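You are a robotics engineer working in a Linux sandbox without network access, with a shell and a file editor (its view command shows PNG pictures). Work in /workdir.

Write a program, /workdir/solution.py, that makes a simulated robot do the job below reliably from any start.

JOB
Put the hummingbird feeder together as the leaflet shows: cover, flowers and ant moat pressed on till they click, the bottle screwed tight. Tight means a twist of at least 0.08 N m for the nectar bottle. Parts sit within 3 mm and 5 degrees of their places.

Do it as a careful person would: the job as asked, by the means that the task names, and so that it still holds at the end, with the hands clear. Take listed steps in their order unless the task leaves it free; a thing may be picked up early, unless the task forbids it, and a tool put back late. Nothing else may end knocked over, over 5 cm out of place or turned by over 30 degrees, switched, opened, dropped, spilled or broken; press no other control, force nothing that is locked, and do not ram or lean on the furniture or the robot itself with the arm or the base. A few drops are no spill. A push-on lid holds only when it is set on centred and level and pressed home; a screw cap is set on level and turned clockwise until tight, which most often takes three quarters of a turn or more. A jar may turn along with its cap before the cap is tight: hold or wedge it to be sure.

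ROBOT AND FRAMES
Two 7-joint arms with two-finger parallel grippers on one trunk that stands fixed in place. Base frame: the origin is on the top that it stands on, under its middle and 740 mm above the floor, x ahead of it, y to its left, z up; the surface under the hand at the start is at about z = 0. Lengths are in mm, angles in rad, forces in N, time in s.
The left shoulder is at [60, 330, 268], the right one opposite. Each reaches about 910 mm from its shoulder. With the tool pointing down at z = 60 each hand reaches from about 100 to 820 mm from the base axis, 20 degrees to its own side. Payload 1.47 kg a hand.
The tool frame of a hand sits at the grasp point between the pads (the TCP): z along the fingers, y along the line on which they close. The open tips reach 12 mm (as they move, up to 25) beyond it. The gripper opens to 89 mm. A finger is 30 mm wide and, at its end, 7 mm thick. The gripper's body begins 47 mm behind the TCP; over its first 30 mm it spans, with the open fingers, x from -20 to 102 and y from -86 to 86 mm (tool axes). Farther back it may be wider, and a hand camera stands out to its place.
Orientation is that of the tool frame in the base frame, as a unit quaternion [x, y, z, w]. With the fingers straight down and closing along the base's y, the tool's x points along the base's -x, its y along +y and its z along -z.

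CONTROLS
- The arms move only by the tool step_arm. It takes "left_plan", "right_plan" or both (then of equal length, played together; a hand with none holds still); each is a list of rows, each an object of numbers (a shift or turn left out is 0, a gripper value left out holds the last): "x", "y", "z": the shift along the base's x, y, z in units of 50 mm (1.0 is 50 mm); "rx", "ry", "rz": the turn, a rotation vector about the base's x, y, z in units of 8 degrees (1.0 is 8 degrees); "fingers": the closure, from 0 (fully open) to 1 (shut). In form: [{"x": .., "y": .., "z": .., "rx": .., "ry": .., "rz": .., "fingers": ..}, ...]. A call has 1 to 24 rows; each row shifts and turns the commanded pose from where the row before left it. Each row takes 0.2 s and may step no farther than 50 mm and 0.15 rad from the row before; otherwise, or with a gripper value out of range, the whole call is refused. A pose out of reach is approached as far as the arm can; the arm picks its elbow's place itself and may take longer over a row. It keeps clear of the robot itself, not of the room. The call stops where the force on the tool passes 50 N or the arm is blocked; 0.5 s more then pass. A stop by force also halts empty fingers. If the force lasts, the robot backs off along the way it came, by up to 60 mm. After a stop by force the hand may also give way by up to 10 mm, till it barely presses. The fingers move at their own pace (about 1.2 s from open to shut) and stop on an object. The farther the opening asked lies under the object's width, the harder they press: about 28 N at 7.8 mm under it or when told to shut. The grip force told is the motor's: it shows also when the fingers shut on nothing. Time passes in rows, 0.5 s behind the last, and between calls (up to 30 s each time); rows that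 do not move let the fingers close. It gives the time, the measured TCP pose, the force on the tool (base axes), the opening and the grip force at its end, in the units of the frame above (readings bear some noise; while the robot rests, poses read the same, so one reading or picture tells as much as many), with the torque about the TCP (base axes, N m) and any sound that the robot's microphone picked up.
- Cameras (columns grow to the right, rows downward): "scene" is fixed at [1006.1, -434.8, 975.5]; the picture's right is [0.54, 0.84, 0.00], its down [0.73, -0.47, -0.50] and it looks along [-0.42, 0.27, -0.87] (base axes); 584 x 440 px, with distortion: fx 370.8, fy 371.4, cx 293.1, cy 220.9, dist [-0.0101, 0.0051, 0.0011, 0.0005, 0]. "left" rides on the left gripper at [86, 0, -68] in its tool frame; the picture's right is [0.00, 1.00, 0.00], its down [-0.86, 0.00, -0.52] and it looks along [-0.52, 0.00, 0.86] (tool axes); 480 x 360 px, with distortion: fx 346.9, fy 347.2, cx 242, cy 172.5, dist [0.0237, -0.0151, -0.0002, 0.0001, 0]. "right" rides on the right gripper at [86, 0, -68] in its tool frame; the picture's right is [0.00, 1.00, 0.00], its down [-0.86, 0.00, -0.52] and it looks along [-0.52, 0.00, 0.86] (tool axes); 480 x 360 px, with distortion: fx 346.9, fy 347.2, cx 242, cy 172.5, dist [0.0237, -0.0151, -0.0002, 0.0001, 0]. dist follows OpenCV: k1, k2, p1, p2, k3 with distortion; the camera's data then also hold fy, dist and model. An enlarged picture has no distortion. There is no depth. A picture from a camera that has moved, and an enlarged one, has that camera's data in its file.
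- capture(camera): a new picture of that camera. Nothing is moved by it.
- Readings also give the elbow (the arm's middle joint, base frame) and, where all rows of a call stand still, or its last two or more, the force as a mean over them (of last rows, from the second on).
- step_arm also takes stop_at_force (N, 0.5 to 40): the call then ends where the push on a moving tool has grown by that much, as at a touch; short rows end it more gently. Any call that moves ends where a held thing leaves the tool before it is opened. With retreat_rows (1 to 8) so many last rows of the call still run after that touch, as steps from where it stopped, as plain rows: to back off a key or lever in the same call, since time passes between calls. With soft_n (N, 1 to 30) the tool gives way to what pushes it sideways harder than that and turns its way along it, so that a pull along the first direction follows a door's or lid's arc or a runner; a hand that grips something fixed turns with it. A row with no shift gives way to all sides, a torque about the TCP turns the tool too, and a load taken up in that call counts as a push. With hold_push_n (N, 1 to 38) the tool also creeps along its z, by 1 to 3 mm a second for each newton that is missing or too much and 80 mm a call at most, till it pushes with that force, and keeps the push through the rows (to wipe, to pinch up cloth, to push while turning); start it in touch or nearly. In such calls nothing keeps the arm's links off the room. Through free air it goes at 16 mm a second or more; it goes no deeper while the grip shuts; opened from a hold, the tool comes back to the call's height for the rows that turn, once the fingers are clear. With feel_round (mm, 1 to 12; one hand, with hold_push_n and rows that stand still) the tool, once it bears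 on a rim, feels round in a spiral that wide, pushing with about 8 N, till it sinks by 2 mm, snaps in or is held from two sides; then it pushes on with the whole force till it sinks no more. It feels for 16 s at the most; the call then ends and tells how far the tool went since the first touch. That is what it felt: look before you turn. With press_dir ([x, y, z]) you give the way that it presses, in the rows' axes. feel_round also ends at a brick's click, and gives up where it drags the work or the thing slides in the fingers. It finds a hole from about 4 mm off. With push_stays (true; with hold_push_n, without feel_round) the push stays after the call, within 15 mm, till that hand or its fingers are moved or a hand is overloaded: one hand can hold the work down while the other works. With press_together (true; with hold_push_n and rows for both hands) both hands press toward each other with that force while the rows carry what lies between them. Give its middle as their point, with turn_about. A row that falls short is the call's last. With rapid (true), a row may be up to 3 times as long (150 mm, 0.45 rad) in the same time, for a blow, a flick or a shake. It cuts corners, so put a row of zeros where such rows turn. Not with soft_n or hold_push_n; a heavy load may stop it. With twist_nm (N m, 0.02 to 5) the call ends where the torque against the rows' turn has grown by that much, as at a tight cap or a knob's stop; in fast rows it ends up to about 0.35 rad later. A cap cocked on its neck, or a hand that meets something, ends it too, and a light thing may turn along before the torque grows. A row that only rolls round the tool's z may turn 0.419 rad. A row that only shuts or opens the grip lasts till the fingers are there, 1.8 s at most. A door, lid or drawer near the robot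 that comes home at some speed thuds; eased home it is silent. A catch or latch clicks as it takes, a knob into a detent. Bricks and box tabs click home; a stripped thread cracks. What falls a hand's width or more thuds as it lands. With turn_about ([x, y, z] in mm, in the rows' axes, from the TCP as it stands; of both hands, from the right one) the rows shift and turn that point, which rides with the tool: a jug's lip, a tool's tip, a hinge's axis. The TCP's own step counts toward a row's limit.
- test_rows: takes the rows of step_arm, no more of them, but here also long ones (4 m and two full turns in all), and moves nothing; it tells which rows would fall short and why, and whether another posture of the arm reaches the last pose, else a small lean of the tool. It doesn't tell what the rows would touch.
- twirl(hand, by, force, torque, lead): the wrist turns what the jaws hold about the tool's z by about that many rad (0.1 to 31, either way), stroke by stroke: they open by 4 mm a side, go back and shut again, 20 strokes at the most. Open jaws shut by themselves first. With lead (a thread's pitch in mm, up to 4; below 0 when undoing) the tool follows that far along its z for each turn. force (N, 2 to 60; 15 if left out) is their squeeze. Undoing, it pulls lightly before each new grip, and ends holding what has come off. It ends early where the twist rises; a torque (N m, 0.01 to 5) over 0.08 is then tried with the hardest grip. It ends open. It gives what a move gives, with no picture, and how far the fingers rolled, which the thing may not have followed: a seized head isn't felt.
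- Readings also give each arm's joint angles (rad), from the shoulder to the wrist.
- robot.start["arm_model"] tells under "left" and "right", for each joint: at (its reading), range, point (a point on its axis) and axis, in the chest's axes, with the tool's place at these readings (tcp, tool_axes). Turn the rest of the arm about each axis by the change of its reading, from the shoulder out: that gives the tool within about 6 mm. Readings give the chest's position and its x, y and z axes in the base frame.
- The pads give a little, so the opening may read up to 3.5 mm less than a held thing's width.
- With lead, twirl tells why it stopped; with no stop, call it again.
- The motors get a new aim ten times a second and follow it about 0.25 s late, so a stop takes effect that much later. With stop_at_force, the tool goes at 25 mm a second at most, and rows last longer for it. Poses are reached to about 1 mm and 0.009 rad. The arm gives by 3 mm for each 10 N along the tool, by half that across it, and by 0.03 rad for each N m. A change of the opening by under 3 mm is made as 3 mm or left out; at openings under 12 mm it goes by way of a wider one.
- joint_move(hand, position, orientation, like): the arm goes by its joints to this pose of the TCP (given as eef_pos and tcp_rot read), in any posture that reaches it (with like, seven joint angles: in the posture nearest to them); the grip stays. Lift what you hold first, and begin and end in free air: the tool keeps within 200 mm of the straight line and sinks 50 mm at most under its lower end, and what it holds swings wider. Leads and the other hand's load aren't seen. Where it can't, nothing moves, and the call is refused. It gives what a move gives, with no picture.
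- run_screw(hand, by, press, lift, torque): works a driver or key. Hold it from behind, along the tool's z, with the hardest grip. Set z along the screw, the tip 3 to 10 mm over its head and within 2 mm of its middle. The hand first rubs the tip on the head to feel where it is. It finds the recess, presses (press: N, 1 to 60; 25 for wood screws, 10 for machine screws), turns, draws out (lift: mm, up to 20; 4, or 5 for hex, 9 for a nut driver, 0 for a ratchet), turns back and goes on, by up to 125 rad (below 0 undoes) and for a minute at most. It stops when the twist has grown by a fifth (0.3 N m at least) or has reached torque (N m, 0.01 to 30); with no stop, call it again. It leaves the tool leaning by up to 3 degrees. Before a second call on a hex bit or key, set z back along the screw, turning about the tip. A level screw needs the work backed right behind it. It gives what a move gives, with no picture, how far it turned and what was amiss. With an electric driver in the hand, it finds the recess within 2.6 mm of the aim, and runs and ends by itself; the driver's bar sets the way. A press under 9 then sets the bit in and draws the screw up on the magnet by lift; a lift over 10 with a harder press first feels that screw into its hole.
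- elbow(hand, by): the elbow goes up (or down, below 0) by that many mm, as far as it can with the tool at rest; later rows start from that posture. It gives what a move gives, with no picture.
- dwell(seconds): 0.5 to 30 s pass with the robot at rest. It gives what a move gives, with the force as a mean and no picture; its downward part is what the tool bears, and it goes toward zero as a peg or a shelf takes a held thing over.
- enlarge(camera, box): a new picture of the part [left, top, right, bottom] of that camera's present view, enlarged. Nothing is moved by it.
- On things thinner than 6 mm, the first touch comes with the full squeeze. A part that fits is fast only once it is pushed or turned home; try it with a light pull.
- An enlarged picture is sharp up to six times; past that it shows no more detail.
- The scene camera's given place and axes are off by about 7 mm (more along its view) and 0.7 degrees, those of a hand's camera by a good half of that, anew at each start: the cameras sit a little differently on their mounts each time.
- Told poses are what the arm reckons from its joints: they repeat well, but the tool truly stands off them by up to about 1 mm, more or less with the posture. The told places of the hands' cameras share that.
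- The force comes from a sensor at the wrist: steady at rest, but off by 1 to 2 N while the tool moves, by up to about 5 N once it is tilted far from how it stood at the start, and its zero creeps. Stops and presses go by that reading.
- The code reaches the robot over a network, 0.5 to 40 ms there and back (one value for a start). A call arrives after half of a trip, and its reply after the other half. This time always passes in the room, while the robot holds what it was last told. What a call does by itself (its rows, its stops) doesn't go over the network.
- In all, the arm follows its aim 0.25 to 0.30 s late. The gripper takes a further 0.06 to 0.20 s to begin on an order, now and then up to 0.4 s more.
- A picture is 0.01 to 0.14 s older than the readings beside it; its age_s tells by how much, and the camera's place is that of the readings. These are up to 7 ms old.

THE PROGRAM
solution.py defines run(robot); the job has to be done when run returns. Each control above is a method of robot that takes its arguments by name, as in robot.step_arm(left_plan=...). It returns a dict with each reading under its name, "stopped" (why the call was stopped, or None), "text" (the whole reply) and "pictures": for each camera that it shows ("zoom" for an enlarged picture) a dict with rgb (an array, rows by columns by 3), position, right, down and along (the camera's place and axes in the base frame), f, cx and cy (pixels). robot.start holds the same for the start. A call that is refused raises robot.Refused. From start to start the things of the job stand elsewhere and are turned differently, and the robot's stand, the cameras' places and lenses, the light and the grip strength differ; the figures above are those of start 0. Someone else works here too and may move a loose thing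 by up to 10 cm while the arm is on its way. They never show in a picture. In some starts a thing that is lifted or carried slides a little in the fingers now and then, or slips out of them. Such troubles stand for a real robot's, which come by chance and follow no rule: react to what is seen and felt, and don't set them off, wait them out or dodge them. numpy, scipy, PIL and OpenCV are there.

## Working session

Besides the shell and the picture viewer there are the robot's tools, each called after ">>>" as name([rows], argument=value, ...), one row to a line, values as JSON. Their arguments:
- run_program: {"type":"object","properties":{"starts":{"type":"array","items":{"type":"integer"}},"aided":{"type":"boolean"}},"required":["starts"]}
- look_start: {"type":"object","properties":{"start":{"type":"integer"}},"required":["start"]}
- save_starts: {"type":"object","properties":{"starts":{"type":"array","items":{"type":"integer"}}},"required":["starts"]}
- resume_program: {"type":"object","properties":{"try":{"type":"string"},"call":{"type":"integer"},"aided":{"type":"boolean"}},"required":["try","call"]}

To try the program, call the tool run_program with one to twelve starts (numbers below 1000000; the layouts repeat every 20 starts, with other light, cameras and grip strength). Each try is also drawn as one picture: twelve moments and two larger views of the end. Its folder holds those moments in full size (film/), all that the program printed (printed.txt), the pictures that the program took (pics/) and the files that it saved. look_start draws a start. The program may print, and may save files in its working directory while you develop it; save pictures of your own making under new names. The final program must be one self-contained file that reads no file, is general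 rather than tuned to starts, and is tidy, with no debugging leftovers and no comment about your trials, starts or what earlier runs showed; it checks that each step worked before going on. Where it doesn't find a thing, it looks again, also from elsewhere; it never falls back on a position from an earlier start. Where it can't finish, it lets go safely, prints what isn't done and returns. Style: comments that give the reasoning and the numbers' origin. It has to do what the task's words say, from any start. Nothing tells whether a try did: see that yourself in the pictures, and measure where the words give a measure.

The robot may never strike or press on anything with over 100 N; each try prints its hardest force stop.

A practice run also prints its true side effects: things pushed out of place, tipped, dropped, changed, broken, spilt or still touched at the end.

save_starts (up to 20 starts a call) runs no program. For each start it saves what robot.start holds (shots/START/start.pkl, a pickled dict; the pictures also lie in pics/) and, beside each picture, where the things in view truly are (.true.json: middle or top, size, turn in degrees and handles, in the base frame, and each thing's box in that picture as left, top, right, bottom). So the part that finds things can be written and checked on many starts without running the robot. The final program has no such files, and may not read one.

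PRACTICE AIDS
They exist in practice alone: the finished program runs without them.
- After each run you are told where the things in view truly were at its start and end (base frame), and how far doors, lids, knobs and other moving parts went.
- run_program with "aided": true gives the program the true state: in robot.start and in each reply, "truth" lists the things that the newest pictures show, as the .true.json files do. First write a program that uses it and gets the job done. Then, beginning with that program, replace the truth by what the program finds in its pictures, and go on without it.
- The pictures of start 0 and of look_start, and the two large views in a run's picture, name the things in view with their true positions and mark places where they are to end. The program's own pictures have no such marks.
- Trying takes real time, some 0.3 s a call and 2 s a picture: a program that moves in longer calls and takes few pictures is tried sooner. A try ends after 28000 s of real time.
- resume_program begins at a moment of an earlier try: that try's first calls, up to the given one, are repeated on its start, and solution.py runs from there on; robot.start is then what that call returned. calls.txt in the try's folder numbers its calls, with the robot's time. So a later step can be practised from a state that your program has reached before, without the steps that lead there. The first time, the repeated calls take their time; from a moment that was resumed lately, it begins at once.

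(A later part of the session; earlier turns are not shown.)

```bash
cd /workdir && cat src/50_table.py
```

```text
# ---------------------------------------------------------------- keeping track of the parts

# Where each hand's camera surveys from, 540 mm up (x, y outward, heading in degrees): ahead, out
# to its own side, back at the robot's feet and across the middle.
SURVEY_STOPS = (400, 250, 12), (370, 250, 100), (590, 260, 180), (380, 400, -90)
NOT_SURVEYED = np.array([[0, 0, 5000, 290.0]])  # higher than the leaflet
SPOTS = np.array([(x, y, 0.0) for x in range(100, 720, 15) for y in range(-450, 451, 15)])


class Part:
    """One thing on the table. Its pose is None while it is missing, and rough till a close view
    bears it out."""

    def __init__(self, kind):
        self.kind, self.shape, self.name = kind, kind.shape, kind.name
        self.pose = self.view = None
        self.last_place = None  # where it was before it went missing
        self.missed_at = []  # where it was looked for in vain
        self.seen_from = []  # the directions of the close looks so far
        self.misses = []  # the hands and grips that were tried on it
        self.taken_from = []  # the tool's rotations in those tries
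        self.laid_at = []  # where it was put down so far
        self.given_room_by = []  # the things that were moved out of its way
        self.leeway = 150  # whoever laid it down had this much room for a hand round it
        self.failures = 0  # how often in a row it was not got hold of
        self.tries = self.doubts = 0

    @property
    def place(self):
        return self.shape.middle(self.pose)

    def doubt(self, why):
        """A picture that doesn't bear the part out stops the work on it. But the light may be at
        fault, so each third time the fingers' touch has to do."""
        self.doubts += 1
        if self.doubts % 3:
            raise Failed(f'the {self.name} {why}')


class Table:
    """Where the parts are, loose or mounted in the feeder, and how they are found again."""

    def __init__(self, rig):
        self.rig, self.leaflet = rig, None
        names = ('basin', 'ring', 'cover', 'bottle', 'moat', 'board') + ('flower',) * 4
        self.parts = [Part(KINDS[name]) for name in names]
        self.basin, self.ring, self.cover, self.bottle, self.moat, self.board = self.parts[:6]
        self.flowers = self.parts[6:]
        self.frame = np.zeros(3), np.eye(3)  # the feeder's foot, with x toward a port of the cover
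        self.mounted = {}  # for each part in the feeder, where its foot is in that frame
        self.standing_room = [(0, 0)] + [SHOULDER[hand][:2] for hand in HANDS]

    @property
    def anchor(self):
        """The mounted part that shows best where the feeder is."""
        return [part for part in (self.basin, self.ring, self.cover) if part in self.mounted][-1]

    def note(self, part, pose, view=None):
        """Records a pose, with the view that bears it out."""
        if part in self.mounted:
            return self.note_mounted(part, pose, view)
        part.pose, part.view = pose, view
        if pose is None:
            self.rig.obstacles.pop(part, None)
        else:
            self.rig.obstacles[part] = part.shape.columns(pose) + (view is None) * vec(0, 0, 5, 5)
        if view is not None:
            self.rig.free.append((*part.place[:2], part.leeway))

    def note_mounted(self, part, pose, view):
        """The feeder counts as standing where it was, till a close view shows it elsewhere."""
        if view is None:
            part.pose = pose or compose(self.frame, (self.mounted[part], np.eye(3)))
            return
        # Only free ports show how it is turned. Of four like turns, the nearest keeps their order.
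        telling = part is self.cover and self.seats(self.flowers[0])
        turned = azimuth(pose[1][:, 0] @ self.frame[1]) if telling else 0
        self.set_frame(pose[0], turn(((turned + np.pi / 4) % (np.pi / 2) - np.pi / 4) * Z) @ self.frame[1])

    def set_frame(self, place, rotation):
        self.frame = place * (1, 1, 0), rotation
        for part, seat in self.mounted.items():
            self.mount(part, seat)

    def mount(self, part, seat):
        self.mounted[part] = seat
        part.pose = compose(self.frame, (seat, np.eye(3)))
        self.rig.obstacles[part] = part.shape.columns(part.pose)

    def unmount(self, part):
        del self.mounted[part]
        self.note(part, part.pose)

    def seats(self, part):
        """Where a part can go, in the feeder's frame: on the axis, or in a port that is free."""
        if part not in self.flowers:
            return [part.kind.seat * Z]
        return [port + part.kind.seat * Z for port in PORTS
                if all(length((seat - port)[:2]) > 1 for seat in self.mounted.values())]

    def place_of(self, seat):
        return self.frame[0] + self.frame[1] @ seat

    def floors(self, part):
        """A function that gives the heights on which the part can lie at a place, likeliest first."""
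        def heights(place):
            if part in self.mounted:
                return [self.mounted[part][2]]
            raised = []  # heights, each with how far inside its edge the place is
            if self.board.pose is not None and part is not self.board:
                local = (place - self.board.pose[0]) @ self.board.pose[1]
                raised.append((12.0, (vec(172.5, 35) - np.abs(local[:2])).min()))
            off_axis = length((place - self.frame[0])[:2])
            if self.cover in self.mounted:
                raised.append((43.0, 63 - off_axis))
            for seat in self.seats(part) if self.mounted else ():
                apart = length((place - self.place_of(seat))[:2])
                raised.append((seat[2] + part.kind.loose, -apart / 2))
            on_spokes = self.ring in self.mounted and part in self.flowers and 53 < off_axis < 100
            return (sorted((height for height, inside in raised if inside > -10), reverse=True)
                    + [0.0] * all(inside < 10 for _, inside in raised) + [33.0] * on_spokes)
        return heights

    def spot_costs(self, places, part, room, ignored=()):
        """How bad places are for setting a part down with room mm round its middle. Both hands
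        should get there with the fingers down, and turn all round without meeting what is tall."""
        columns = self.rig.columns([part, *ignored])
        beside = np.linalg.norm(places[:, None, :2] - columns[:, :2], axis=-1) - columns[:, 2]
        known = np.array(self.standing_room, float)
        shortfalls = (
            (room - beside.min(1, initial=room), 12),
            (part.shape.size / 2 + 10 - beside.min(1, initial=room), 1),
            (175 - beside[:, columns[:, 3] > 100].min(1, initial=175), 15),
            (240 - np.linalg.norm(places, axis=1), 15),  # the mast
            (50 + outside_by(known[outline_of(known)], places[:, :2]), 20),  # the table's edge
            *((np.abs(from_shoulder(hand, places) - 445) - 155, 25) for hand in HANDS))
        return sum(np.maximum(short, 0) / per_unit for short, per_unit in shortfalls)

    def neighbours(self, part, within):
        """The other parts that lie within some mm of a part's middle, the nearest first."""
        gaps = {each: (np.linalg.norm(columns[:, :2] - part.place[:2], axis=1) - columns[:, 2]).min()
                for each, columns in self.rig.obstacles.items() if each in self.parts and each is not part}
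        return sorted((each for each in gaps if gaps[each] < within), key=gaps.get)

    def free_spot(self, part, near, room):
        """The best place a little way from a given one, and its cost. One that has not helped the
        part before is the worse for it."""
        away = np.linalg.norm((SPOTS - near)[:, :2], axis=1)
        costs = self.spot_costs(SPOTS, part, room) + np.abs(away - 70) / 1000
        for place in part.laid_at:
            costs += 2 * (np.linalg.norm((SPOTS - place)[:, :2], axis=1) < 60)
        return SPOTS[costs.argmin()], costs.min()

    def survey(self):
        """Looks over all that the arms can reach, in stereo pairs that also show what is tall. The
        last view is the scene camera's, which helps where a hand's camera is overexposed."""
        rig, pairs = self.rig, []
        rig.obstacles.setdefault('tall', NOT_SURVEYED)
        for hand in sorted(HANDS, key=lambda each: each in rig.parked):
            rig.use(hand)
            scene = rig.capture('scene')  # the second time round both arms are out of its way
            stops = [(vec(x, y * outward(hand), 540), np.radians(way * outward(hand)))
                     for x, y, way in SURVEY_STOPS]
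            while stops:
                poses = [camera_pose(at, heading(way + aside) * 0.62 - Z * 0.79)
                         for at, way in stops for aside in (0, 0.25, -0.25)]
                ways = [[shifted(pose, side * 30 * pose[1][:, 1]) for side in sides]
                        for pose in poses for sides in ((1, -1), (-1, 1))]
                try:
                    choice = rig.reach(hand, ways, np.tile([0, 0, 0.6, 0.6, 0.6, 0.6], len(stops)))
                except NoWay:
                    break  # the other stops overlap these
                rig.calibrate(hand)
                first = rig.capture(hand)
                rig.line(hand, ways[choice][1])
                pairs.append((first, rig.capture(hand)))
                del stops[choice // 6]
        if not pairs:
            raise Failed('no camera gets a view of the table')
        if not self.mounted:
            self.leaflet, rig.obstacles['tall'] = tall_things(pairs)
            if self.leaflet is not None:
                self.standing_room += [corner[:2] for corner in self.leaflet[:2]]
        return [view for pair in pairs for view in pair] + [scene]

    def take_stock(self):
        views = self.survey()
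        self.spot(views, [part for part in self.parts if part.pose is None])
        if self.board.pose is not None:
            sockets = self.board.place + SOCKETS @ self.board.pose[1].T
            views.sort(key=lambda view: -view.shows(sockets).sum() * view.pixels_per_mm(sockets[1]))
            any(self.refine_board(view) for view in views[:4])

    def refine_board(self, view):
        """Its long edges fit as well end for end or slid along, so those are tried too. The fit wins
        that has the most points borne out, less those that are not."""
        (at, rotation), found = self.board.pose, []
        for end, slide in product((0, np.pi), [0] + both_ways(10, 20, 32)):
            pose, share = fit(BOARD, (at + slide * rotation[:, 0], rotation @ turn(end * Z)), [view],
                              (10, 10, 0.2, 0.002, 0.002, 0.05), (12, 8, 5, 3, 2))
            shown = view.shows(outline_points(BOARD, pose, view)).sum()
            found.append((pose, shown * (share - 0.3 - 0.01 * end - length(pose[0] - at) / 1000), share))
        pose, _, share = best_of(found)
        return self.accept(self.board, pose, share, view)

    def spot(self, views, parts, bounds=REACHED):
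        """Gives each missing part the best place in the views that nothing else explains."""
        alike = {part.shape.colour for part in parts if part not in self.mounted}
        for view in views:
            for each in self.mounted:
                if each.shape.colour in alike:
                    view.hide(each.shape, each.pose, 6)
        top = TopView(views, self.leaflet, *bounds)
        if self.mounted:
            top.vouch_for(self.frame[0], 100)
        places = {kind: top.places(kind.pattern, kind.half) for kind in {each.kind for each in parts}}
        for part in parts:
            def merit(found):
                score, place, _ = found
                for each in self.parts:
                    if (each.pose is not None and each not in self.mounted
                            and each.shape.colour == part.shape.colour
                            and length((each.place - place)[:2]) < each.shape.size / 2):
                        score -= 1 if each.kind is part.kind or each.view is not None else 0.3
                return score - self.is_mounted_at(part, place, 45)

            def rank(found):
                return merit(found) - 0.25 * sum(length((at - found[1])[:2]) < 30 for at in part.missed_at)

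            best = max((found for found in places[part.kind] if merit(found) > 0.33), key=rank, default=None)
            if best is not None:
                self.guess(part, best[1], turn(best[2] * Z) @ part.kind.rests[0][0])
                self.standing_room.append(best[1][:2])

    def is_mounted_at(self, part, place, within):
        """Whether another part of its kind sits in the feeder there. To pull at that one would lift
        the whole feeder."""
        return any(each.kind is part.kind and each is not part and length((self.place_of(seat) - place)[:2]) < within
                   for each, seat in self.mounted.items())

    def guess(self, part, place, rotation):
        self.note(part, part.shape.standing(rotation, place, self.floors(part)(place)[0]))

    def look_at(self, place, distance, spread, shunned=()):
        """Aims an empty hand's camera at a place. Returns the hand, if one gets a view of it, and
        the side that it looks from."""
        for hand in self.rig.free_hands(place):
            self.rig.use(hand)
            for farther in (1, 1.5, 2.2):
                try:
                    return hand, self.rig.aim(hand, place, distance * farther, spread, shunned)
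                except NoWay:
                    continue
        return None, None

    def searches(self, part):
        """Views in which to seek a missing part, each with the corners of what they show well: twice
        from higher up over its last place, then of the whole table for a few guesses, and last the
        scene camera's alone."""
        sides = []
        for _ in range(0 if part.last_place is None else 2):
            hand, side = self.look_at(part.last_place, 400, 100, sides)
            if hand:
                sides.append(side)
                yield [self.rig.capture(hand)], (part.last_place[:2] - 330, part.last_place[:2] + 330)
        views = self.survey()
        yield from [(views, REACHED)] * 3 + [(views[-1:], REACHED)] * 2

    def locate(self, part):
        """Looks closely at a part, and seeks it if it isn't where it was."""
        if part.pose is not None:
            part.last_place = part.place * (1, 1, 0)
            if self.study(part):
                return
        if part in self.flowers and any(each in self.mounted for each in self.flowers):
            self.locate_feeder()  # to tell it from those in the feeder, which may have shifted
        for views, bounds in self.searches(part):
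            self.spot(views, [part], bounds)
            if part.pose is not None and self.study(part):
                return
        raise Missing(f'the {part.name} is nowhere to be seen')

    def locate_feeder(self):
        self.locate(self.ring if self.ring in self.mounted else self.basin)

    def study(self, part):
        """Takes a close look at a part, and at what lies so near that the fingers must mind it."""
        size = part.shape.size
        hand, side = self.look_at(part.place, 165 + 0.55 * size, size / 2, part.seen_from[-2:])
        part.seen_from += [side] * bool(hand)
        if not hand or not self.identify(part, hand):
            part.missed_at.append(part.place)
            self.note(part, None)
            return False
        for each in self.neighbours(part, size / 2 + 30):
            if each is self.board or (each.view is None and each not in self.mounted):
                self.identify(each, hand)
        # In the feeder the cover's outline merges with the basin's, so the ring has to lead to it.
        if part is self.ring and self.cover in self.mounted:
            self.identify(self.cover, hand, 2)
        return True

    def close_up(self, part, hand, margin):
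        """A picture of a part without what stands before it, is mounted over it or looks like it."""
        view = self.rig.close_up(hand, part.place, part.shape.size + margin)
        order = list(self.mounted)
        rank = order.index(part) if part in order else len(order)
        for each in self.parts:
            if each is part or each.pose is None or (each.view is None and each not in order):
                continue
            if each.kind is part.kind or each in order[rank:]:
                view.hide(each.shape, each.pose)
            elif part not in order or each not in order:
                view.hide(each.shape, each.pose, before=part.place)
        return view

    def identify(self, part, hand, within=35):
        """Finds a part anew, within some mm of its place, in a picture from where the hand is."""
        view = self.close_up(part, hand, 60)
        if part is self.board:
            return self.refine_board(view)
        pose, share = recognise(part.kind, view, part.place, self.floors(part), within)
        return self.accept(part, spokes_turned(pose, view) if part is self.ring else pose, share, view)

    def confirm(self, part, hand):
        """Sees that a loose part is still as it was, if enough of it shows from where the hand is."""
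        view = self.close_up(part, hand, 50)
        return shown_share(part.shape, part.pose, view) < 0.35 or self.accept(
            part, *measure(part.shape, part.pose, view, self.floors(part)), view)

    def track(self, hand, held=None):
        """Measures where the feeder is now, looking past the part that the hand holds. For the moat
        the bottle tells it better still, as that is half as far from the camera."""
        def follow(part, reaches):
            view = self.close_up(part, hand, 20)
            if held is not None:
                view.hide(held.part.shape, compose(view.tool, held.pose))
            slack = 6, 6, 0.3, 0.003, 0.003, 0.15
            return self.accept(part, *fit(part.shape, part.pose, [view], slack, reaches), view)

        found = follow(self.anchor, (12, 8, 5, 3, 2, 1.2))
        if found and (self.moat in self.mounted or held and held.part is self.moat):
            follow(self.bottle, (5, 3, 2, 1.2))
        return found

    def accept(self, part, pose, share, view):
        good = share > part.kind.enough and not self.is_mounted_at(part, part.shape.middle(pose), 22)
        if good:
            self.note(part, pose, view)
        return good
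```

```bash
cd /workdir && sed -n 1,330p src/60_job.py
```

```text
# ---------------------------------------------------------------- the job

LIFT = 55.0
HOVER = 25.0  # how far over the feeder a part waits while both are measured
TRIES = 8


@dataclass
class Held:
    part: Part
    hand: str
    grip: Grip
    width: float  # what the jaws read when they had shut on it
    origin: tuple  # the tool's pose then

    def __post_init__(self):
        self.pose = compose(invert(self.origin), self.part.pose)  # the part's, in the tool frame
        self.gripped = self.pose  # kept till it slides, so that small errors of sight don't add up


@dataclass
class Target:
    """Somewhere to put a part: a seat in the feeder, or else a place on the table."""
    place: np.ndarray
    tilt: float = 0.0  # None for as it lay
    cost: float = 0.0
    seat: np.ndarray = None
    awkward: tuple = (0,) * len(COMPASS)  # what it costs later if its top points each of those ways


def pick_ways(part, grip, pose=None):
    """Ways in to the part and up with it, and their costs: the jaws had best close level, and
    otherwise than in an earlier try."""
    grasps = grip.on(pose or part.pose)
    ways = [[drawn_back(grasp, part.kind.back), grasp, shifted(grasp, LIFT * Z)] for grasp in grasps]
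    tried = [sum(length(turn_between(grasp[1], each)) < 0.4 for each in part.taken_from) for grasp in grasps]
    return ways, np.array([1.5 * abs(grasp[1][2, 1]) for grasp in grasps]) + 0.7 * np.array(tried)


def put_rotations(held, tilt):
    """The rotations in which a held part can be put down at a tilt, or without one as it lay."""
    if tilt is None:
        return [turn(yaw * Z) @ held.origin[1] @ held.pose[1] for yaw in around(16)]
    axis = held.pose[1][:, 2]
    across = unit(np.cross(Y, axis))
    jaws_level = np.c_[across, np.cross(axis, across), axis].T @ held.pose[1]
    return [rotation @ jaws_level for each in {tilt, -tilt} for rotation in leaning(each, around(16))]


def put_ways(held, targets):
    """Ways down to the targets with a held part and back without it, and their costs."""
    kind, gripper, ways, costs = held.part.kind, hand_balls(held.grip.opening), [], []
    for target in targets:
        for rotation in put_rotations(held, target.tilt):
            lying = kind.shape.standing(rotation, target.place, target.place[2])
            tool = compose(lying, invert(held.pose))
            # Where the fingers would meet the table first, the part drops the last few mm.
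            lowest = (tool[0][2] + gripper[:, :3] @ tool[1][2] - gripper[:, 3]).min()
            drop = np.clip(1.5 - lowest, 0, 6)
            tool = shifted(tool, drop * Z)
            ways.append([shifted(tool, (kind.entry + HOVER) * Z), tool, drawn_back(tool, kind.back)])
            lean = COMPASS @ rotation[:, 2]
            costs.append(target.cost + 0.1 * drop + lean.max() * target.awkward[lean.argmax()])
    return ways, np.array(costs)


def sweep_way(start, shift):
    return [shifted(start, by) for by in (LIFT * Z, 0 * Z, shift / 2, shift, shift + LIFT * Z)]


def nudge_ways(table, flower):
    """Ways for the shut fingers to push a flower, upright or leaning, and their costs."""
    fingers, ways, costs = fingers_shape(0).points - tip_reach(0) * Z, [], []
    place = vec(*flower.place[:2], flower.shape.lowest(flower.pose))
    ends = sum(table.spot_costs(place + far * COMPASS, flower, 60) for far in (35, 70))
    for (way, cost), back, aside, roll in product(zip(COMPASS, ends), (0, 0.45, 0.9), (0, 0.4, -0.4), around(4)):
        rotation = turn(azimuth(way) * Z) @ turn(aside * X) @ turn(-back * Y) @ turn(roll * Z) @ DOWN
        tips = place - 33 * way - 22 * aside * np.cross(Z, way) + (3 - (fingers @ rotation[2]).min()) * Z
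        ways.append(sweep_way((tips - tip_reach(0) * rotation[:, 2], rotation), 80 * way))
        costs.append(cost + back + abs(aside))
    return ways, np.array(costs)


class Job:
    """The steps of the leaflet. Each is a method that says whether it is done, and is called again
    till it is, so that after any mishap the work goes on from what is then seen."""

    def __init__(self, robot):
        self.rig = Rig(robot)
        self.table = Table(self.rig)
        self.held = None
        self.home = set()  # the parts that have clicked or are tight

    def run(self):
        table = self.table
        steps = [('finding the parts', self.find_parts, 1),
                 ('the ring', self.lay_ring, 1),
                 ('the cover', lambda: self.click_in([table.cover]), 1),
                 ('the flowers', lambda: self.click_in(table.flowers), 3),
                 ('the bottle', self.screw_in, 1),
                 ('the ant moat', lambda: self.click_in([table.moat]), 1)]
        while steps and self.persist(*steps[0]):
            del steps[0]
        self.persist('clearing the hands', self.clear_hands, 1)
        undone = [step[0] for step in steps] + ['a part that came loose again'] * (self.loose_fits() > 0)
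        print('Not done: ' + ', '.join(undone) if undone else 'The feeder is assembled.')

    def persist(self, name, step, patience):
        mishap = False
        for _ in range(TRIES * patience):
            try:
                if mishap:
                    self.recover()
                    mishap = False
                if step():
                    return True
            except (Failed, self.rig.robot.Refused) as why:
                print(f'{name}: {why}')
                mishap = True
        return False

    # ------------------------------------------------------------ the steps

    def find_parts(self):
        """Lifts both hands over the leaflet's height first, as its place is not known yet."""
        for hand in HANDS:
            height = self.rig.pose(hand)[0][2]
            if height < 325:
                self.rig.shift(hand, (330 - height) * Z)
        self.table.take_stock()
        return True

    def lay_ring(self):
        """Stands the basin where both hands can work on it, and lays the ring over it."""
        table = self.table
        basin, ring = table.basin, table.ring
        if basin not in table.mounted:
            table.locate(basin)
            here = basin.pose[0] * (1, 1, 0)
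            site, cost = table.free_spot(basin, here, 120)
            if table.spot_costs(here[None], basin, 120, [ring])[0] > cost + 1 and self.move(basin, site):
                return False
            table.frame = here, np.eye(3)
            table.mount(basin, np.zeros(3))
        table.locate(ring)
        # The ring gives no click. It is on when it is seen to lie level on the basin's flange.
        seat = table.seats(ring)[0]
        off = ring.pose[0] - table.place_of(seat)
        if abs(off[2]) < 2 and length(off[:2]) < 12 and tilt_of(ring.pose) < 0.03:
            table.mount(ring, seat)
            table.note(ring, ring.pose, ring.view)
            return True
        if self.bring(ring):
            self.release()
            table.unmount(ring)
        return False

    def click_in(self, parts):
        """Gets one more of the parts home, and says whether that was the last."""
        table = self.table
        part = min((each for each in parts if each not in self.home),
                   key=lambda each: (each not in table.mounted, each.pose is None, each.tries))
        part.tries += 1
        if part not in table.mounted:
            self.find(part)
            if not self.bring(part):
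                return False
            self.press(self.held.hand, part)
            self.release()
        if self.loose_fits(part):
            self.tamp(part)
        if not self.rig.clicked:
            table.unmount(part)
            raise Failed(f'the {part.name} does not click')
        self.settle(part)
        if self.home.issuperset(parts):
            self.mend()
        return self.home.issuperset(parts)

    def loose_fits(self, *joining):
        """How many clicks are still to be heard, of the parts that were home and of any more."""
        return max(sum(bool(part.kind.tamp) for part in self.home.union(joining)) - self.rig.fits, 0)

    def mend(self):
        """If something was heard to pop apart, presses one part after the other till it clicks."""
        for part in list(self.table.mounted):
            if part.kind.tamp and self.loose_fits():
                try:
                    self.tamp(part)
                except Failed:
                    self.recover()

    def screw_in(self):
        """Stands the bottle in the cover's boss, takes it anew from above and turns it tight."""
        table = self.table
        if table.bottle not in table.mounted:
            table.locate(table.bottle)
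            if not self.bring(table.bottle):
                return False
            self.release()
        self.screw(table.bottle)
        self.settle(table.bottle)
        return True

    def clear_hands(self):
        self.recover()
        for hand in sorted(HANDS, key=lambda each: each in self.rig.parked):
            self.rig.park(hand)
        return True

    def settle(self, part):
        self.table.mount(part, self.table.mounted[part] * (1, 1, 0) + part.kind.seat * Z)
        self.home.add(part)

    # ------------------------------------------------------------ taking and putting down

    def pick_space(self, part, hand, grip, planning=False):
        at, rotation = part.pose
        snags = [(*(at + rotation @ (x, y, 0))[:2], radius, at[2] + top)
                 for x, y, radius, top in part.kind.snags]
        return self.rig.space(hand, grip.opening, [part], np.reshape(snags, (-1, 4)), planning=planning)

    def plan(self, part, targets):
        """The hand, grip and target that cost least from taking a part to putting it, or None."""
        options = [(grip.cost + 0.4 * rank + part.misses.count((hand, grip)), hand, grip, target)
                   for rank, hand in enumerate(self.rig.free_hands(part.place))
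                   for grip in part.kind.grips for target in targets
                   if grip.seats or target.seat is None]
        best, least, picks = None, np.inf, {}
        for cost, hand, grip, target in sorted(options, key=lambda each: each[0] + each[3].cost):
            if cost + target.cost + 0.3 > least:
                break  # no later option can be much better
            if (hand, grip) not in picks:
                ways, costs = pick_ways(part, grip)
                space = self.pick_space(part, hand, grip, planning=True)
                costs = costs + space.postures(ways, least_gap=0.5)[0]
                grasp = ways[costs.argmin()][1]
                picks[hand, grip] = costs.min(), Held(part, hand, grip, grip.width, grasp)
            taking, held = picks[hand, grip]
            if cost + target.cost + taking + 0.3 < least:
                ways, costs = put_ways(held, [target])
                space = self.rig.space(hand, grip.opening, [part], planning=True)
                cost += taking + (space.postures(ways, least_gap=0.5)[0] + costs).min()
                if cost < least:
                    best, least = (hand, grip, target), cost
        return best

    def rests(self, part, place):
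        """Targets on the table. With its top toward the robot a part is the easier to take again."""
        awkward = 0.5 + 0.5 * COMPASS @ unit(place)
        if part is self.table.bottle:
            awkward += self.retaking_costs(part, place)
        return [Target(place, tilt, 3 * rank, awkward=awkward) for rank, tilt in enumerate((*part.kind.lay, None))]

    def retaking_costs(self, bottle, place):
        """Few grips bring the bottle into the feeder, so they are tried out for each way in which it
        can be laid. As it may roll a little, the neighbouring ways count too."""
        costs = np.full(len(COMPASS), 8.0)
        poses = [BOTTLE.standing(each, place) for each in leaning(np.pi / 2, around(len(COMPASS), np.pi))]
        for hand, grip in product(HANDS, (grip for grip in bottle.kind.grips if grip.seats)):
            ways = [way for pose in poses for way in pick_ways(bottle, grip, pose)[0]]
            space = self.rig.space(hand, grip.opening, [bottle], loaded=False, planning=True)
            costs = np.minimum(costs, space.postures(ways, least_gap=3)[0].reshape(len(poses), -1).min(1))
        return (np.roll(costs, 1) + 2 * costs + np.roll(costs, -1)) / 4

    def handy_spot(self, part, near):
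        return self.table.free_spot(part, near, part.shape.size / 2 + 45)[0]

    def bring(self, part):
        """Takes a part into its seat and keeps hold of it there. If no grip allows that, it is only
        laid down more handily or given more room, and the answer is False."""
        table = self.table
        if part.failures < 3:
            plan = self.plan(part, [Target(table.place_of(seat), seat=seat) for seat in table.seats(part)])
            if plan is not None:
                self.pick(part, *plan[:2])
                self.insert(plan[2].seat)
                return True
            if self.move(part, self.handy_spot(part, part.place)):
                return False
        part.failures = 0
        self.make_room(part)
        return False

    def move(self, part, place):
        targets = self.rests(part, place)
        plan = self.plan(part, targets)
        if plan is not None:
            self.pick(part, *plan[:2])
            self.put_down(targets)
            part.laid_at.append(place)
        return plan is not None

    def pick(self, part, hand, grip):
        rig, table = self.rig, self.table
        rig.use(hand)
        rig.fingers(hand, grip.opening)
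        part.misses.append((hand, grip))  # if it is needed again, this grip did not do
        part.failures += 1
        choice = rig.reach(hand, *pick_ways(part, grip), self.pick_space(part, hand, grip), 0.5)
        part.taken_from.append(rig.pose(hand)[1])
        if not table.confirm(part, hand):
            part.doubt('is no longer as it was')
        way = pick_ways(part, grip)[0][choice]
        if np.isinf(self.pick_space(part, hand, grip).postures([way], least_gap=-2)[0][0]):
            raise Failed(f'the {part.name} has shifted out of this grip\'s reach')
        grasp = way[1]
        rig.line(hand, drawn_back(grasp, part.kind.back - 10))
        if rig.feel(hand, grasp, 5) > 3:
            raise Failed(f'the fingers met something on their way to the {part.name}')
        rig.fingers(hand, 0)
        width = rig.width(hand)
        if not 0.6 * grip.width < width < grip.width + 4:
            rig.fingers(hand, grip.opening)
            raise Failed(f'the fingers missed the {part.name}')
        # Along the tool's y the jaws have centred the part, whatever the arm missed by.
        missed = (rig.pose(hand)[0] - grasp[0]) @ grasp[1] * (1, 0, 1)
        self.held = Held(part, hand, grip, width, shifted(grasp, grasp[1] @ missed))
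        table.note(part, None)
        self.note_load()
        self.lift()
        self.look_in_hand()
        part.failures = 0

    def lift(self):
        """Straight up, or from under an overhang first out sideways, just off the table."""
        rig, hand = self.rig, self.held.hand
        at, rotation = rig.pose(hand)
```

```bash
cd /workdir && sed -n 331,640p src/60_job.py
```

```text
        space = rig.space(hand)
        shifts = np.vstack([reach * COMPASS for reach in (0, 40, 80, 120)])
        rotations = np.tile(rotation, (len(shifts), 1, 1))
        costs = np.linalg.norm(shifts, axis=1) / 10 + sum(
            weight * space.overlaps(at + share * shifts + up * Z, rotations)
            for weight, share, up in ((1, 1, LIFT), (0.3, 1, 10), (0.3, 0.6, 10), (0.3, 0.3, 10)))
        shift = shifts[costs.argmin()]
        if shift.any():
            for step in (10 * Z, 10 * Z + shift):
                rig.feel(hand, (at + step, rotation), 5)
            at = at + shift
        rig.line(hand, (at + LIFT * Z, rotation))
        self.check_hold()

    def holding(self):
        return self.rig.width(self.held.hand) > 0.7 * self.held.width

    def check_hold(self):
        if not self.holding():
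            raise Failed(f'the {self.held.part.name} slipped out')

    def note_load(self):
        (at, rotation), balls = self.held.pose, self.held.part.shape.balls
        self.rig.load[self.held.hand] = np.c_[at + balls[:, :3] @ rotation.T, balls[:, 3]]

    def look_in_hand(self):
        """Measures the held part, which can slide and turn between the pads."""
        held = self.held
        shape = HELD_RING if held.part is self.table.ring else held.part.shape
        middle = shape.middle(compose(self.rig.pose(held.hand), held.pose))
        view = self.rig.close_up(held.hand, middle, shape.size + 20)
        pose, share = measure_held(shape, held.gripped, view)
        if share < 0.5:
            return held.part.doubt('is not in the fingers as it should be')
        held.pose = pose
        if length(pose[0] - held.gripped[0]) > 4:
            held.gripped = pose
        self.note_load()

    def carry(self, ways, costs):
        """Takes the held part to the top of the best of the ways, and returns that way's bottom."""
        held = self.held
        self.rig.use(held.hand)
        space = self.rig.space(held.hand, held.grip.opening, loaded=False)
        choice = self.rig.reach(held.hand, ways, costs, space, -1)
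        self.check_hold()
        return ways[choice][1]

    def put_down(self, targets):
        """Sets the held part on the table, if need be back where it came from."""
        held = self.held
        try:
            goal = self.carry(*put_ways(held, targets))
        except NoWay:
            goal = self.carry([[shifted(held.origin, LIFT * Z), held.origin]], 0)
        self.rig.feel(held.hand, goal)
        self.release()

    def release(self):
        """Opens the fingers and draws back. A part that is not mounted is guessed to be below."""
        rig, held = self.rig, self.held
        part, tool = held.part, rig.pose(held.hand)
        rig.fingers(held.hand, held.grip.opening)
        self.held, rig.load[held.hand] = None, NO_BALLS
        if part not in self.table.mounted:
            pose = compose(tool, held.pose)
            self.table.guess(part, part.shape.middle(pose), pose[1])
        rig.line(held.hand, drawn_back(tool, part.kind.back))

    def recover(self):
        """After a mishap: gets the hands out of tight places, and empty."""
        rig = self.rig
        if self.held and (not self.holding() or self.held.part in self.table.mounted):
            self.release()
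        for hand in HANDS:
            pose = rig.pose(hand)
            if rig.space(hand, loaded=False).gaps(rig.joints(hand)).min() < 15 and pose[0][2] < 250:
                loaded = len(rig.load[hand])
                rig.feel(hand, shifted(pose, LIFT * Z) if loaded else drawn_back(pose, 70), 10)
        if self.held:
            spot = self.handy_spot(self.held.part, rig.pose(self.held.hand)[0])
            self.put_down(self.rests(self.held.part, spot))

    # ------------------------------------------------------------ tight corners

    def find(self, part):
        """Locates a loose part. A flower can hide under the ring, so the feeder is moved off it."""
        try:
            self.table.locate(part)
        except Missing:
            if part in self.table.flowers and part.given_room_by.count(self.table.ring) < 3:
                part.given_room_by.append(self.table.ring)
                self.shove()
            raise

    def make_room(self, part):
        """Does one more thing for a part that no hand gets at, the safest first."""
        rig, table = self.rig, self.table
        for hand, out in product(HANDS, (0.0, 0.9)):
            if from_shoulder(hand, part.place) < 150:  # the shoulder's bulge may hang over it
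                rig.use(hand)
                rig.park(hand, out)
                if self.move(part, self.handy_spot(part, part.place)):
                    return
        for each in table.neighbours(part, part.shape.size / 2 + part.leeway - 80):
            if each in part.given_room_by or each is table.board:
                continue
            part.given_room_by.append(each)
            if each not in table.mounted:
                table.locate(each)
                away = each.place + 120 * unit(each.place - part.place)
                if self.move(each, self.handy_spot(each, away)):
                    return
            elif each is table.ring and self.shove(part):
                return
        # A push is the least sure, so first the arm is allowed some way beyond the fence.
        if not (part in table.flowers and part.leeway > 150 and self.nudge(part)):
            part.leeway = min(part.leeway + 75, 300)
            raise Failed(f'no hand gets at the {part.name}')

    def shove(self, away_from=None):
        """Slides the feeder 80 mm over the table. The open fingers cradle the ring's rim, which
        they meet 93 mm from the axis, with their tips just over a flower that may lie there."""
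        table = self.table
        table.locate_feeder()
        centre = table.frame[0]
        costs = sum(table.spot_costs(centre + far * COMPASS, table.ring, 120, table.mounted)
                    for far in (40, 80))
        if away_from is not None:
            costs += 6 * COMPASS @ unit(away_from.place - centre)
        ways = [sweep_way((centre - 103 * way + (30 + tip_reach(OPEN)) * Z, turn(azimuth(way) * Z) @ DOWN),
                          90 * way) for way in COMPASS]
        gone = self.sweep(ways, costs, OPEN, table.mounted)
        if gone is not None:
            table.set_frame(centre + gone * 8 / 9, table.frame[1])
            table.locate_feeder()
        return gone is not None

    def nudge(self, flower):
        """Pushes a flower some 70 mm over the table with the tips of the shut fingers."""
        ways, costs = nudge_ways(self.table, flower)
        gone = self.sweep(ways, costs, 0, [flower])
        if gone is not None:
            self.table.guess(flower, flower.place + gone * 7 / 8, flower.pose[1])
        return gone is not None

    def sweep(self, ways, costs, opening, pushed):
        """Goes along the best of the ways. Returns how far that went sideways, or None."""
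        rig = self.rig
        for hand in rig.free_hands(ways[0][0][0]):
            rig.use(hand)
            rig.fingers(hand, opening)
            with suppress(NoWay):
                _, start, _, end, _ = ways[rig.reach(hand, ways, costs, rig.space(hand, without=pushed), 0.5)]
                if rig.feel(hand, start) < 3:
                    rig.feel(hand, end, 8)
                gone = (rig.pose(hand)[0] - start[0]) * (1, 1, 0)
                rig.shift(hand, LIFT * Z - gone / 10)
                return gone
        return None

    # ------------------------------------------------------------ joining

    def insert(self, seat):
        """Lowers the held part into its seat, as far as it goes without force."""
        rig, table, held = self.rig, self.table, self.held
        part, hand, kind = held.part, held.hand, held.part.kind
        self.carry(*put_ways(held, [Target(table.place_of(seat))]))
        rig.clicked = False
        # The chamfers catch a part from 2 mm off; after two misses it is tried that far aside.
        for aside in (0 * X, 0 * X, 2.5 * X, -2.5 * X, 2.5 * Y, -2.5 * Y):
            self.look_in_hand()
            if not table.track(hand, held):
                table.locate_feeder()
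                self.carry(*put_ways(held, [Target(table.place_of(seat))]))
                self.look_in_hand()
            rotation = rig.pose(hand)[1] @ held.pose[1]
            upright = swing(rotation[:, 2], Z) @ rotation
            if self.lower(compose((table.place_of(seat) + aside, upright), invert(held.pose))):
                if part is table.cover:
                    table.frame = table.frame[0], upright
                table.mount(part, seat + kind.loose * Z)
                return
        raise Failed(f'the {part.name} does not go in')

    def lower(self, goal):
        """One try at the seat. If the part stays on the rim, it is raised again."""
        rig, hand, kind = self.rig, self.held.hand, self.held.part.kind
        rig.tare(hand)
        # Each move takes up what the one before missed by.
        for height in (kind.entry + HOVER / 2, kind.entry + 5, -1):
            if rig.feel(hand, shifted(goal, height * Z)) > 2.5:
                break
        self.check_hold()
        stop = rig.pose(hand)
        if rig.clicked or stop[0][2] - goal[0][2] < min(kind.loose + 4, (kind.loose + kind.entry) / 2):
            return True
        rig.line(hand, shifted(stop, 8 * Z))
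        if rig.force_at_rest(hand)[2] < -1:  # it has caught after all, and the feeder hangs on it
            rig.feel(hand, stop)
            return True
        rig.line(hand, shifted(goal, (kind.entry + HOVER) * Z))
        return False

    def press(self, hand, part):
        """Bears down harder and harder till the part clicks or the fingers slide down it, then
        eases off. The arm yields like a spring, so each 3 mm that it is sent on add about 5 N.

        Under load it also creeps sideways, and a few N on the moat would pry the cover off. So it
        gives way to that force."""
        rig = self.rig
        start, sent = rig.pose(hand)[0], np.zeros(3)
        while (self.loose_fits(part) and rig.force(hand)[2] < 43 and sent[2] > -60
               and start[2] - rig.pose(hand)[0][2] < part.kind.loose + 3):
            step = rig.force(hand) * (0.5, 0.5, 0) - 3 * Z
            rig.shift(hand, step)
            sent += step
        rig.shift(hand, rig.pose(hand)[0] - start - sent)

    def come_above(self, part, opening, height, rise):
        """Brings a hand, fingers down, over a mounted part. Returns it and the pose in which the
        finger tips are at a height over the part's foot."""
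        rig, table = self.rig, self.table

        def goal(rotation):
            return part.pose[0] + (height + tip_reach(opening)) * Z, rotation

        for hand in rig.free_hands(part.place):
            rig.use(hand)
            rig.fingers(hand, opening)
            poses = [goal(turn(yaw * Z) @ DOWN) for yaw in around(12)]
            try:
                choice = rig.reach(hand, [[shifted(pose, rise * Z), pose] for pose in poses],
                                   space=rig.space(hand, without=[part]), least_gap=-1)
            except NoWay:
                continue
            if not table.track(hand):
                table.locate_feeder()
                raise Failed('the feeder was not where it had been')
            rig.line(hand, shifted(goal(poses[choice][1]), (rise - 10) * Z))
            return hand, goal(poses[choice][1])
        raise NoWay(f'no hand gets over the {part.name}')

    def tamp(self, part):
        """Presses a part home with the finger tips on its top, where they cannot slide."""
        rig = self.rig
        hand, goal = self.come_above(part, *part.kind.tamp, 35)
        rig.tare(hand)
        rig.feel(hand, shifted(goal, -5 * Z))
        if abs(rig.pose(hand)[0][2] - goal[0][2]) < 3.5:
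            self.press(hand, part)
        rig.shift(hand, 35 * Z)

    def screw(self, bottle):
        """Turns the bottle clockwise in strokes of the wrist. The push keeps the thread in mesh and
        wedges the feeder on the table, which then holds about 0.2 N m against the turning."""
        rig = self.rig
        hand, goal = self.come_above(bottle, 72, 75, 70)
        standing = rig.feel(hand, goal) < 3
        first, last = rig.free_roll(hand, [bottle])
        zero, turned, tight = rig.twist(hand), 0.0, False
        while standing and not tight and turned < 32:
            rig.roll(hand, first - rig.spin(hand), 0.41)
            rig.fingers(hand, 0)
            standing = abs(rig.width(hand) - 54) < 3
            if standing:
                # Tight comes after about 13 rad. Far past that, the feeder must be turning along.
                push = 15 if turned < 19 else 21
                if rig.roll(hand, last - 0.9 - first, 0.21, hold_push_n=push, twist_nm=0.06):
                    tight = self.tighten(hand, push, zero)
                turned += max(rig.spin(hand) - first, 1)
                rig.push(hand, 1.5)
            rig.fingers(hand, 72)
        rig.shift(hand, 70 * Z)
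        if not standing:
            self.table.unmount(bottle)
            raise Failed('the bottle does not stand in the cover')
        if not tight:
            raise Failed('the bottle does not get tight')

    def tighten(self, hand, push, zero):
        """Turns on in small steps, as a stop by twist gives a little back, till the twist is twice
        the 0.08 N m that is asked, or has stayed well over it."""
        over = 0
        for _ in range(8):
            self.rig.roll(hand, 0.1, 0.21, hold_push_n=push)
            twist = abs(self.rig.twist(hand) - zero)
            over = over + 1 if twist > 0.105 else 0
            if twist > 0.155 or over == 4:
                return True
        return False


def run(robot):
    Job(robot).run()
```

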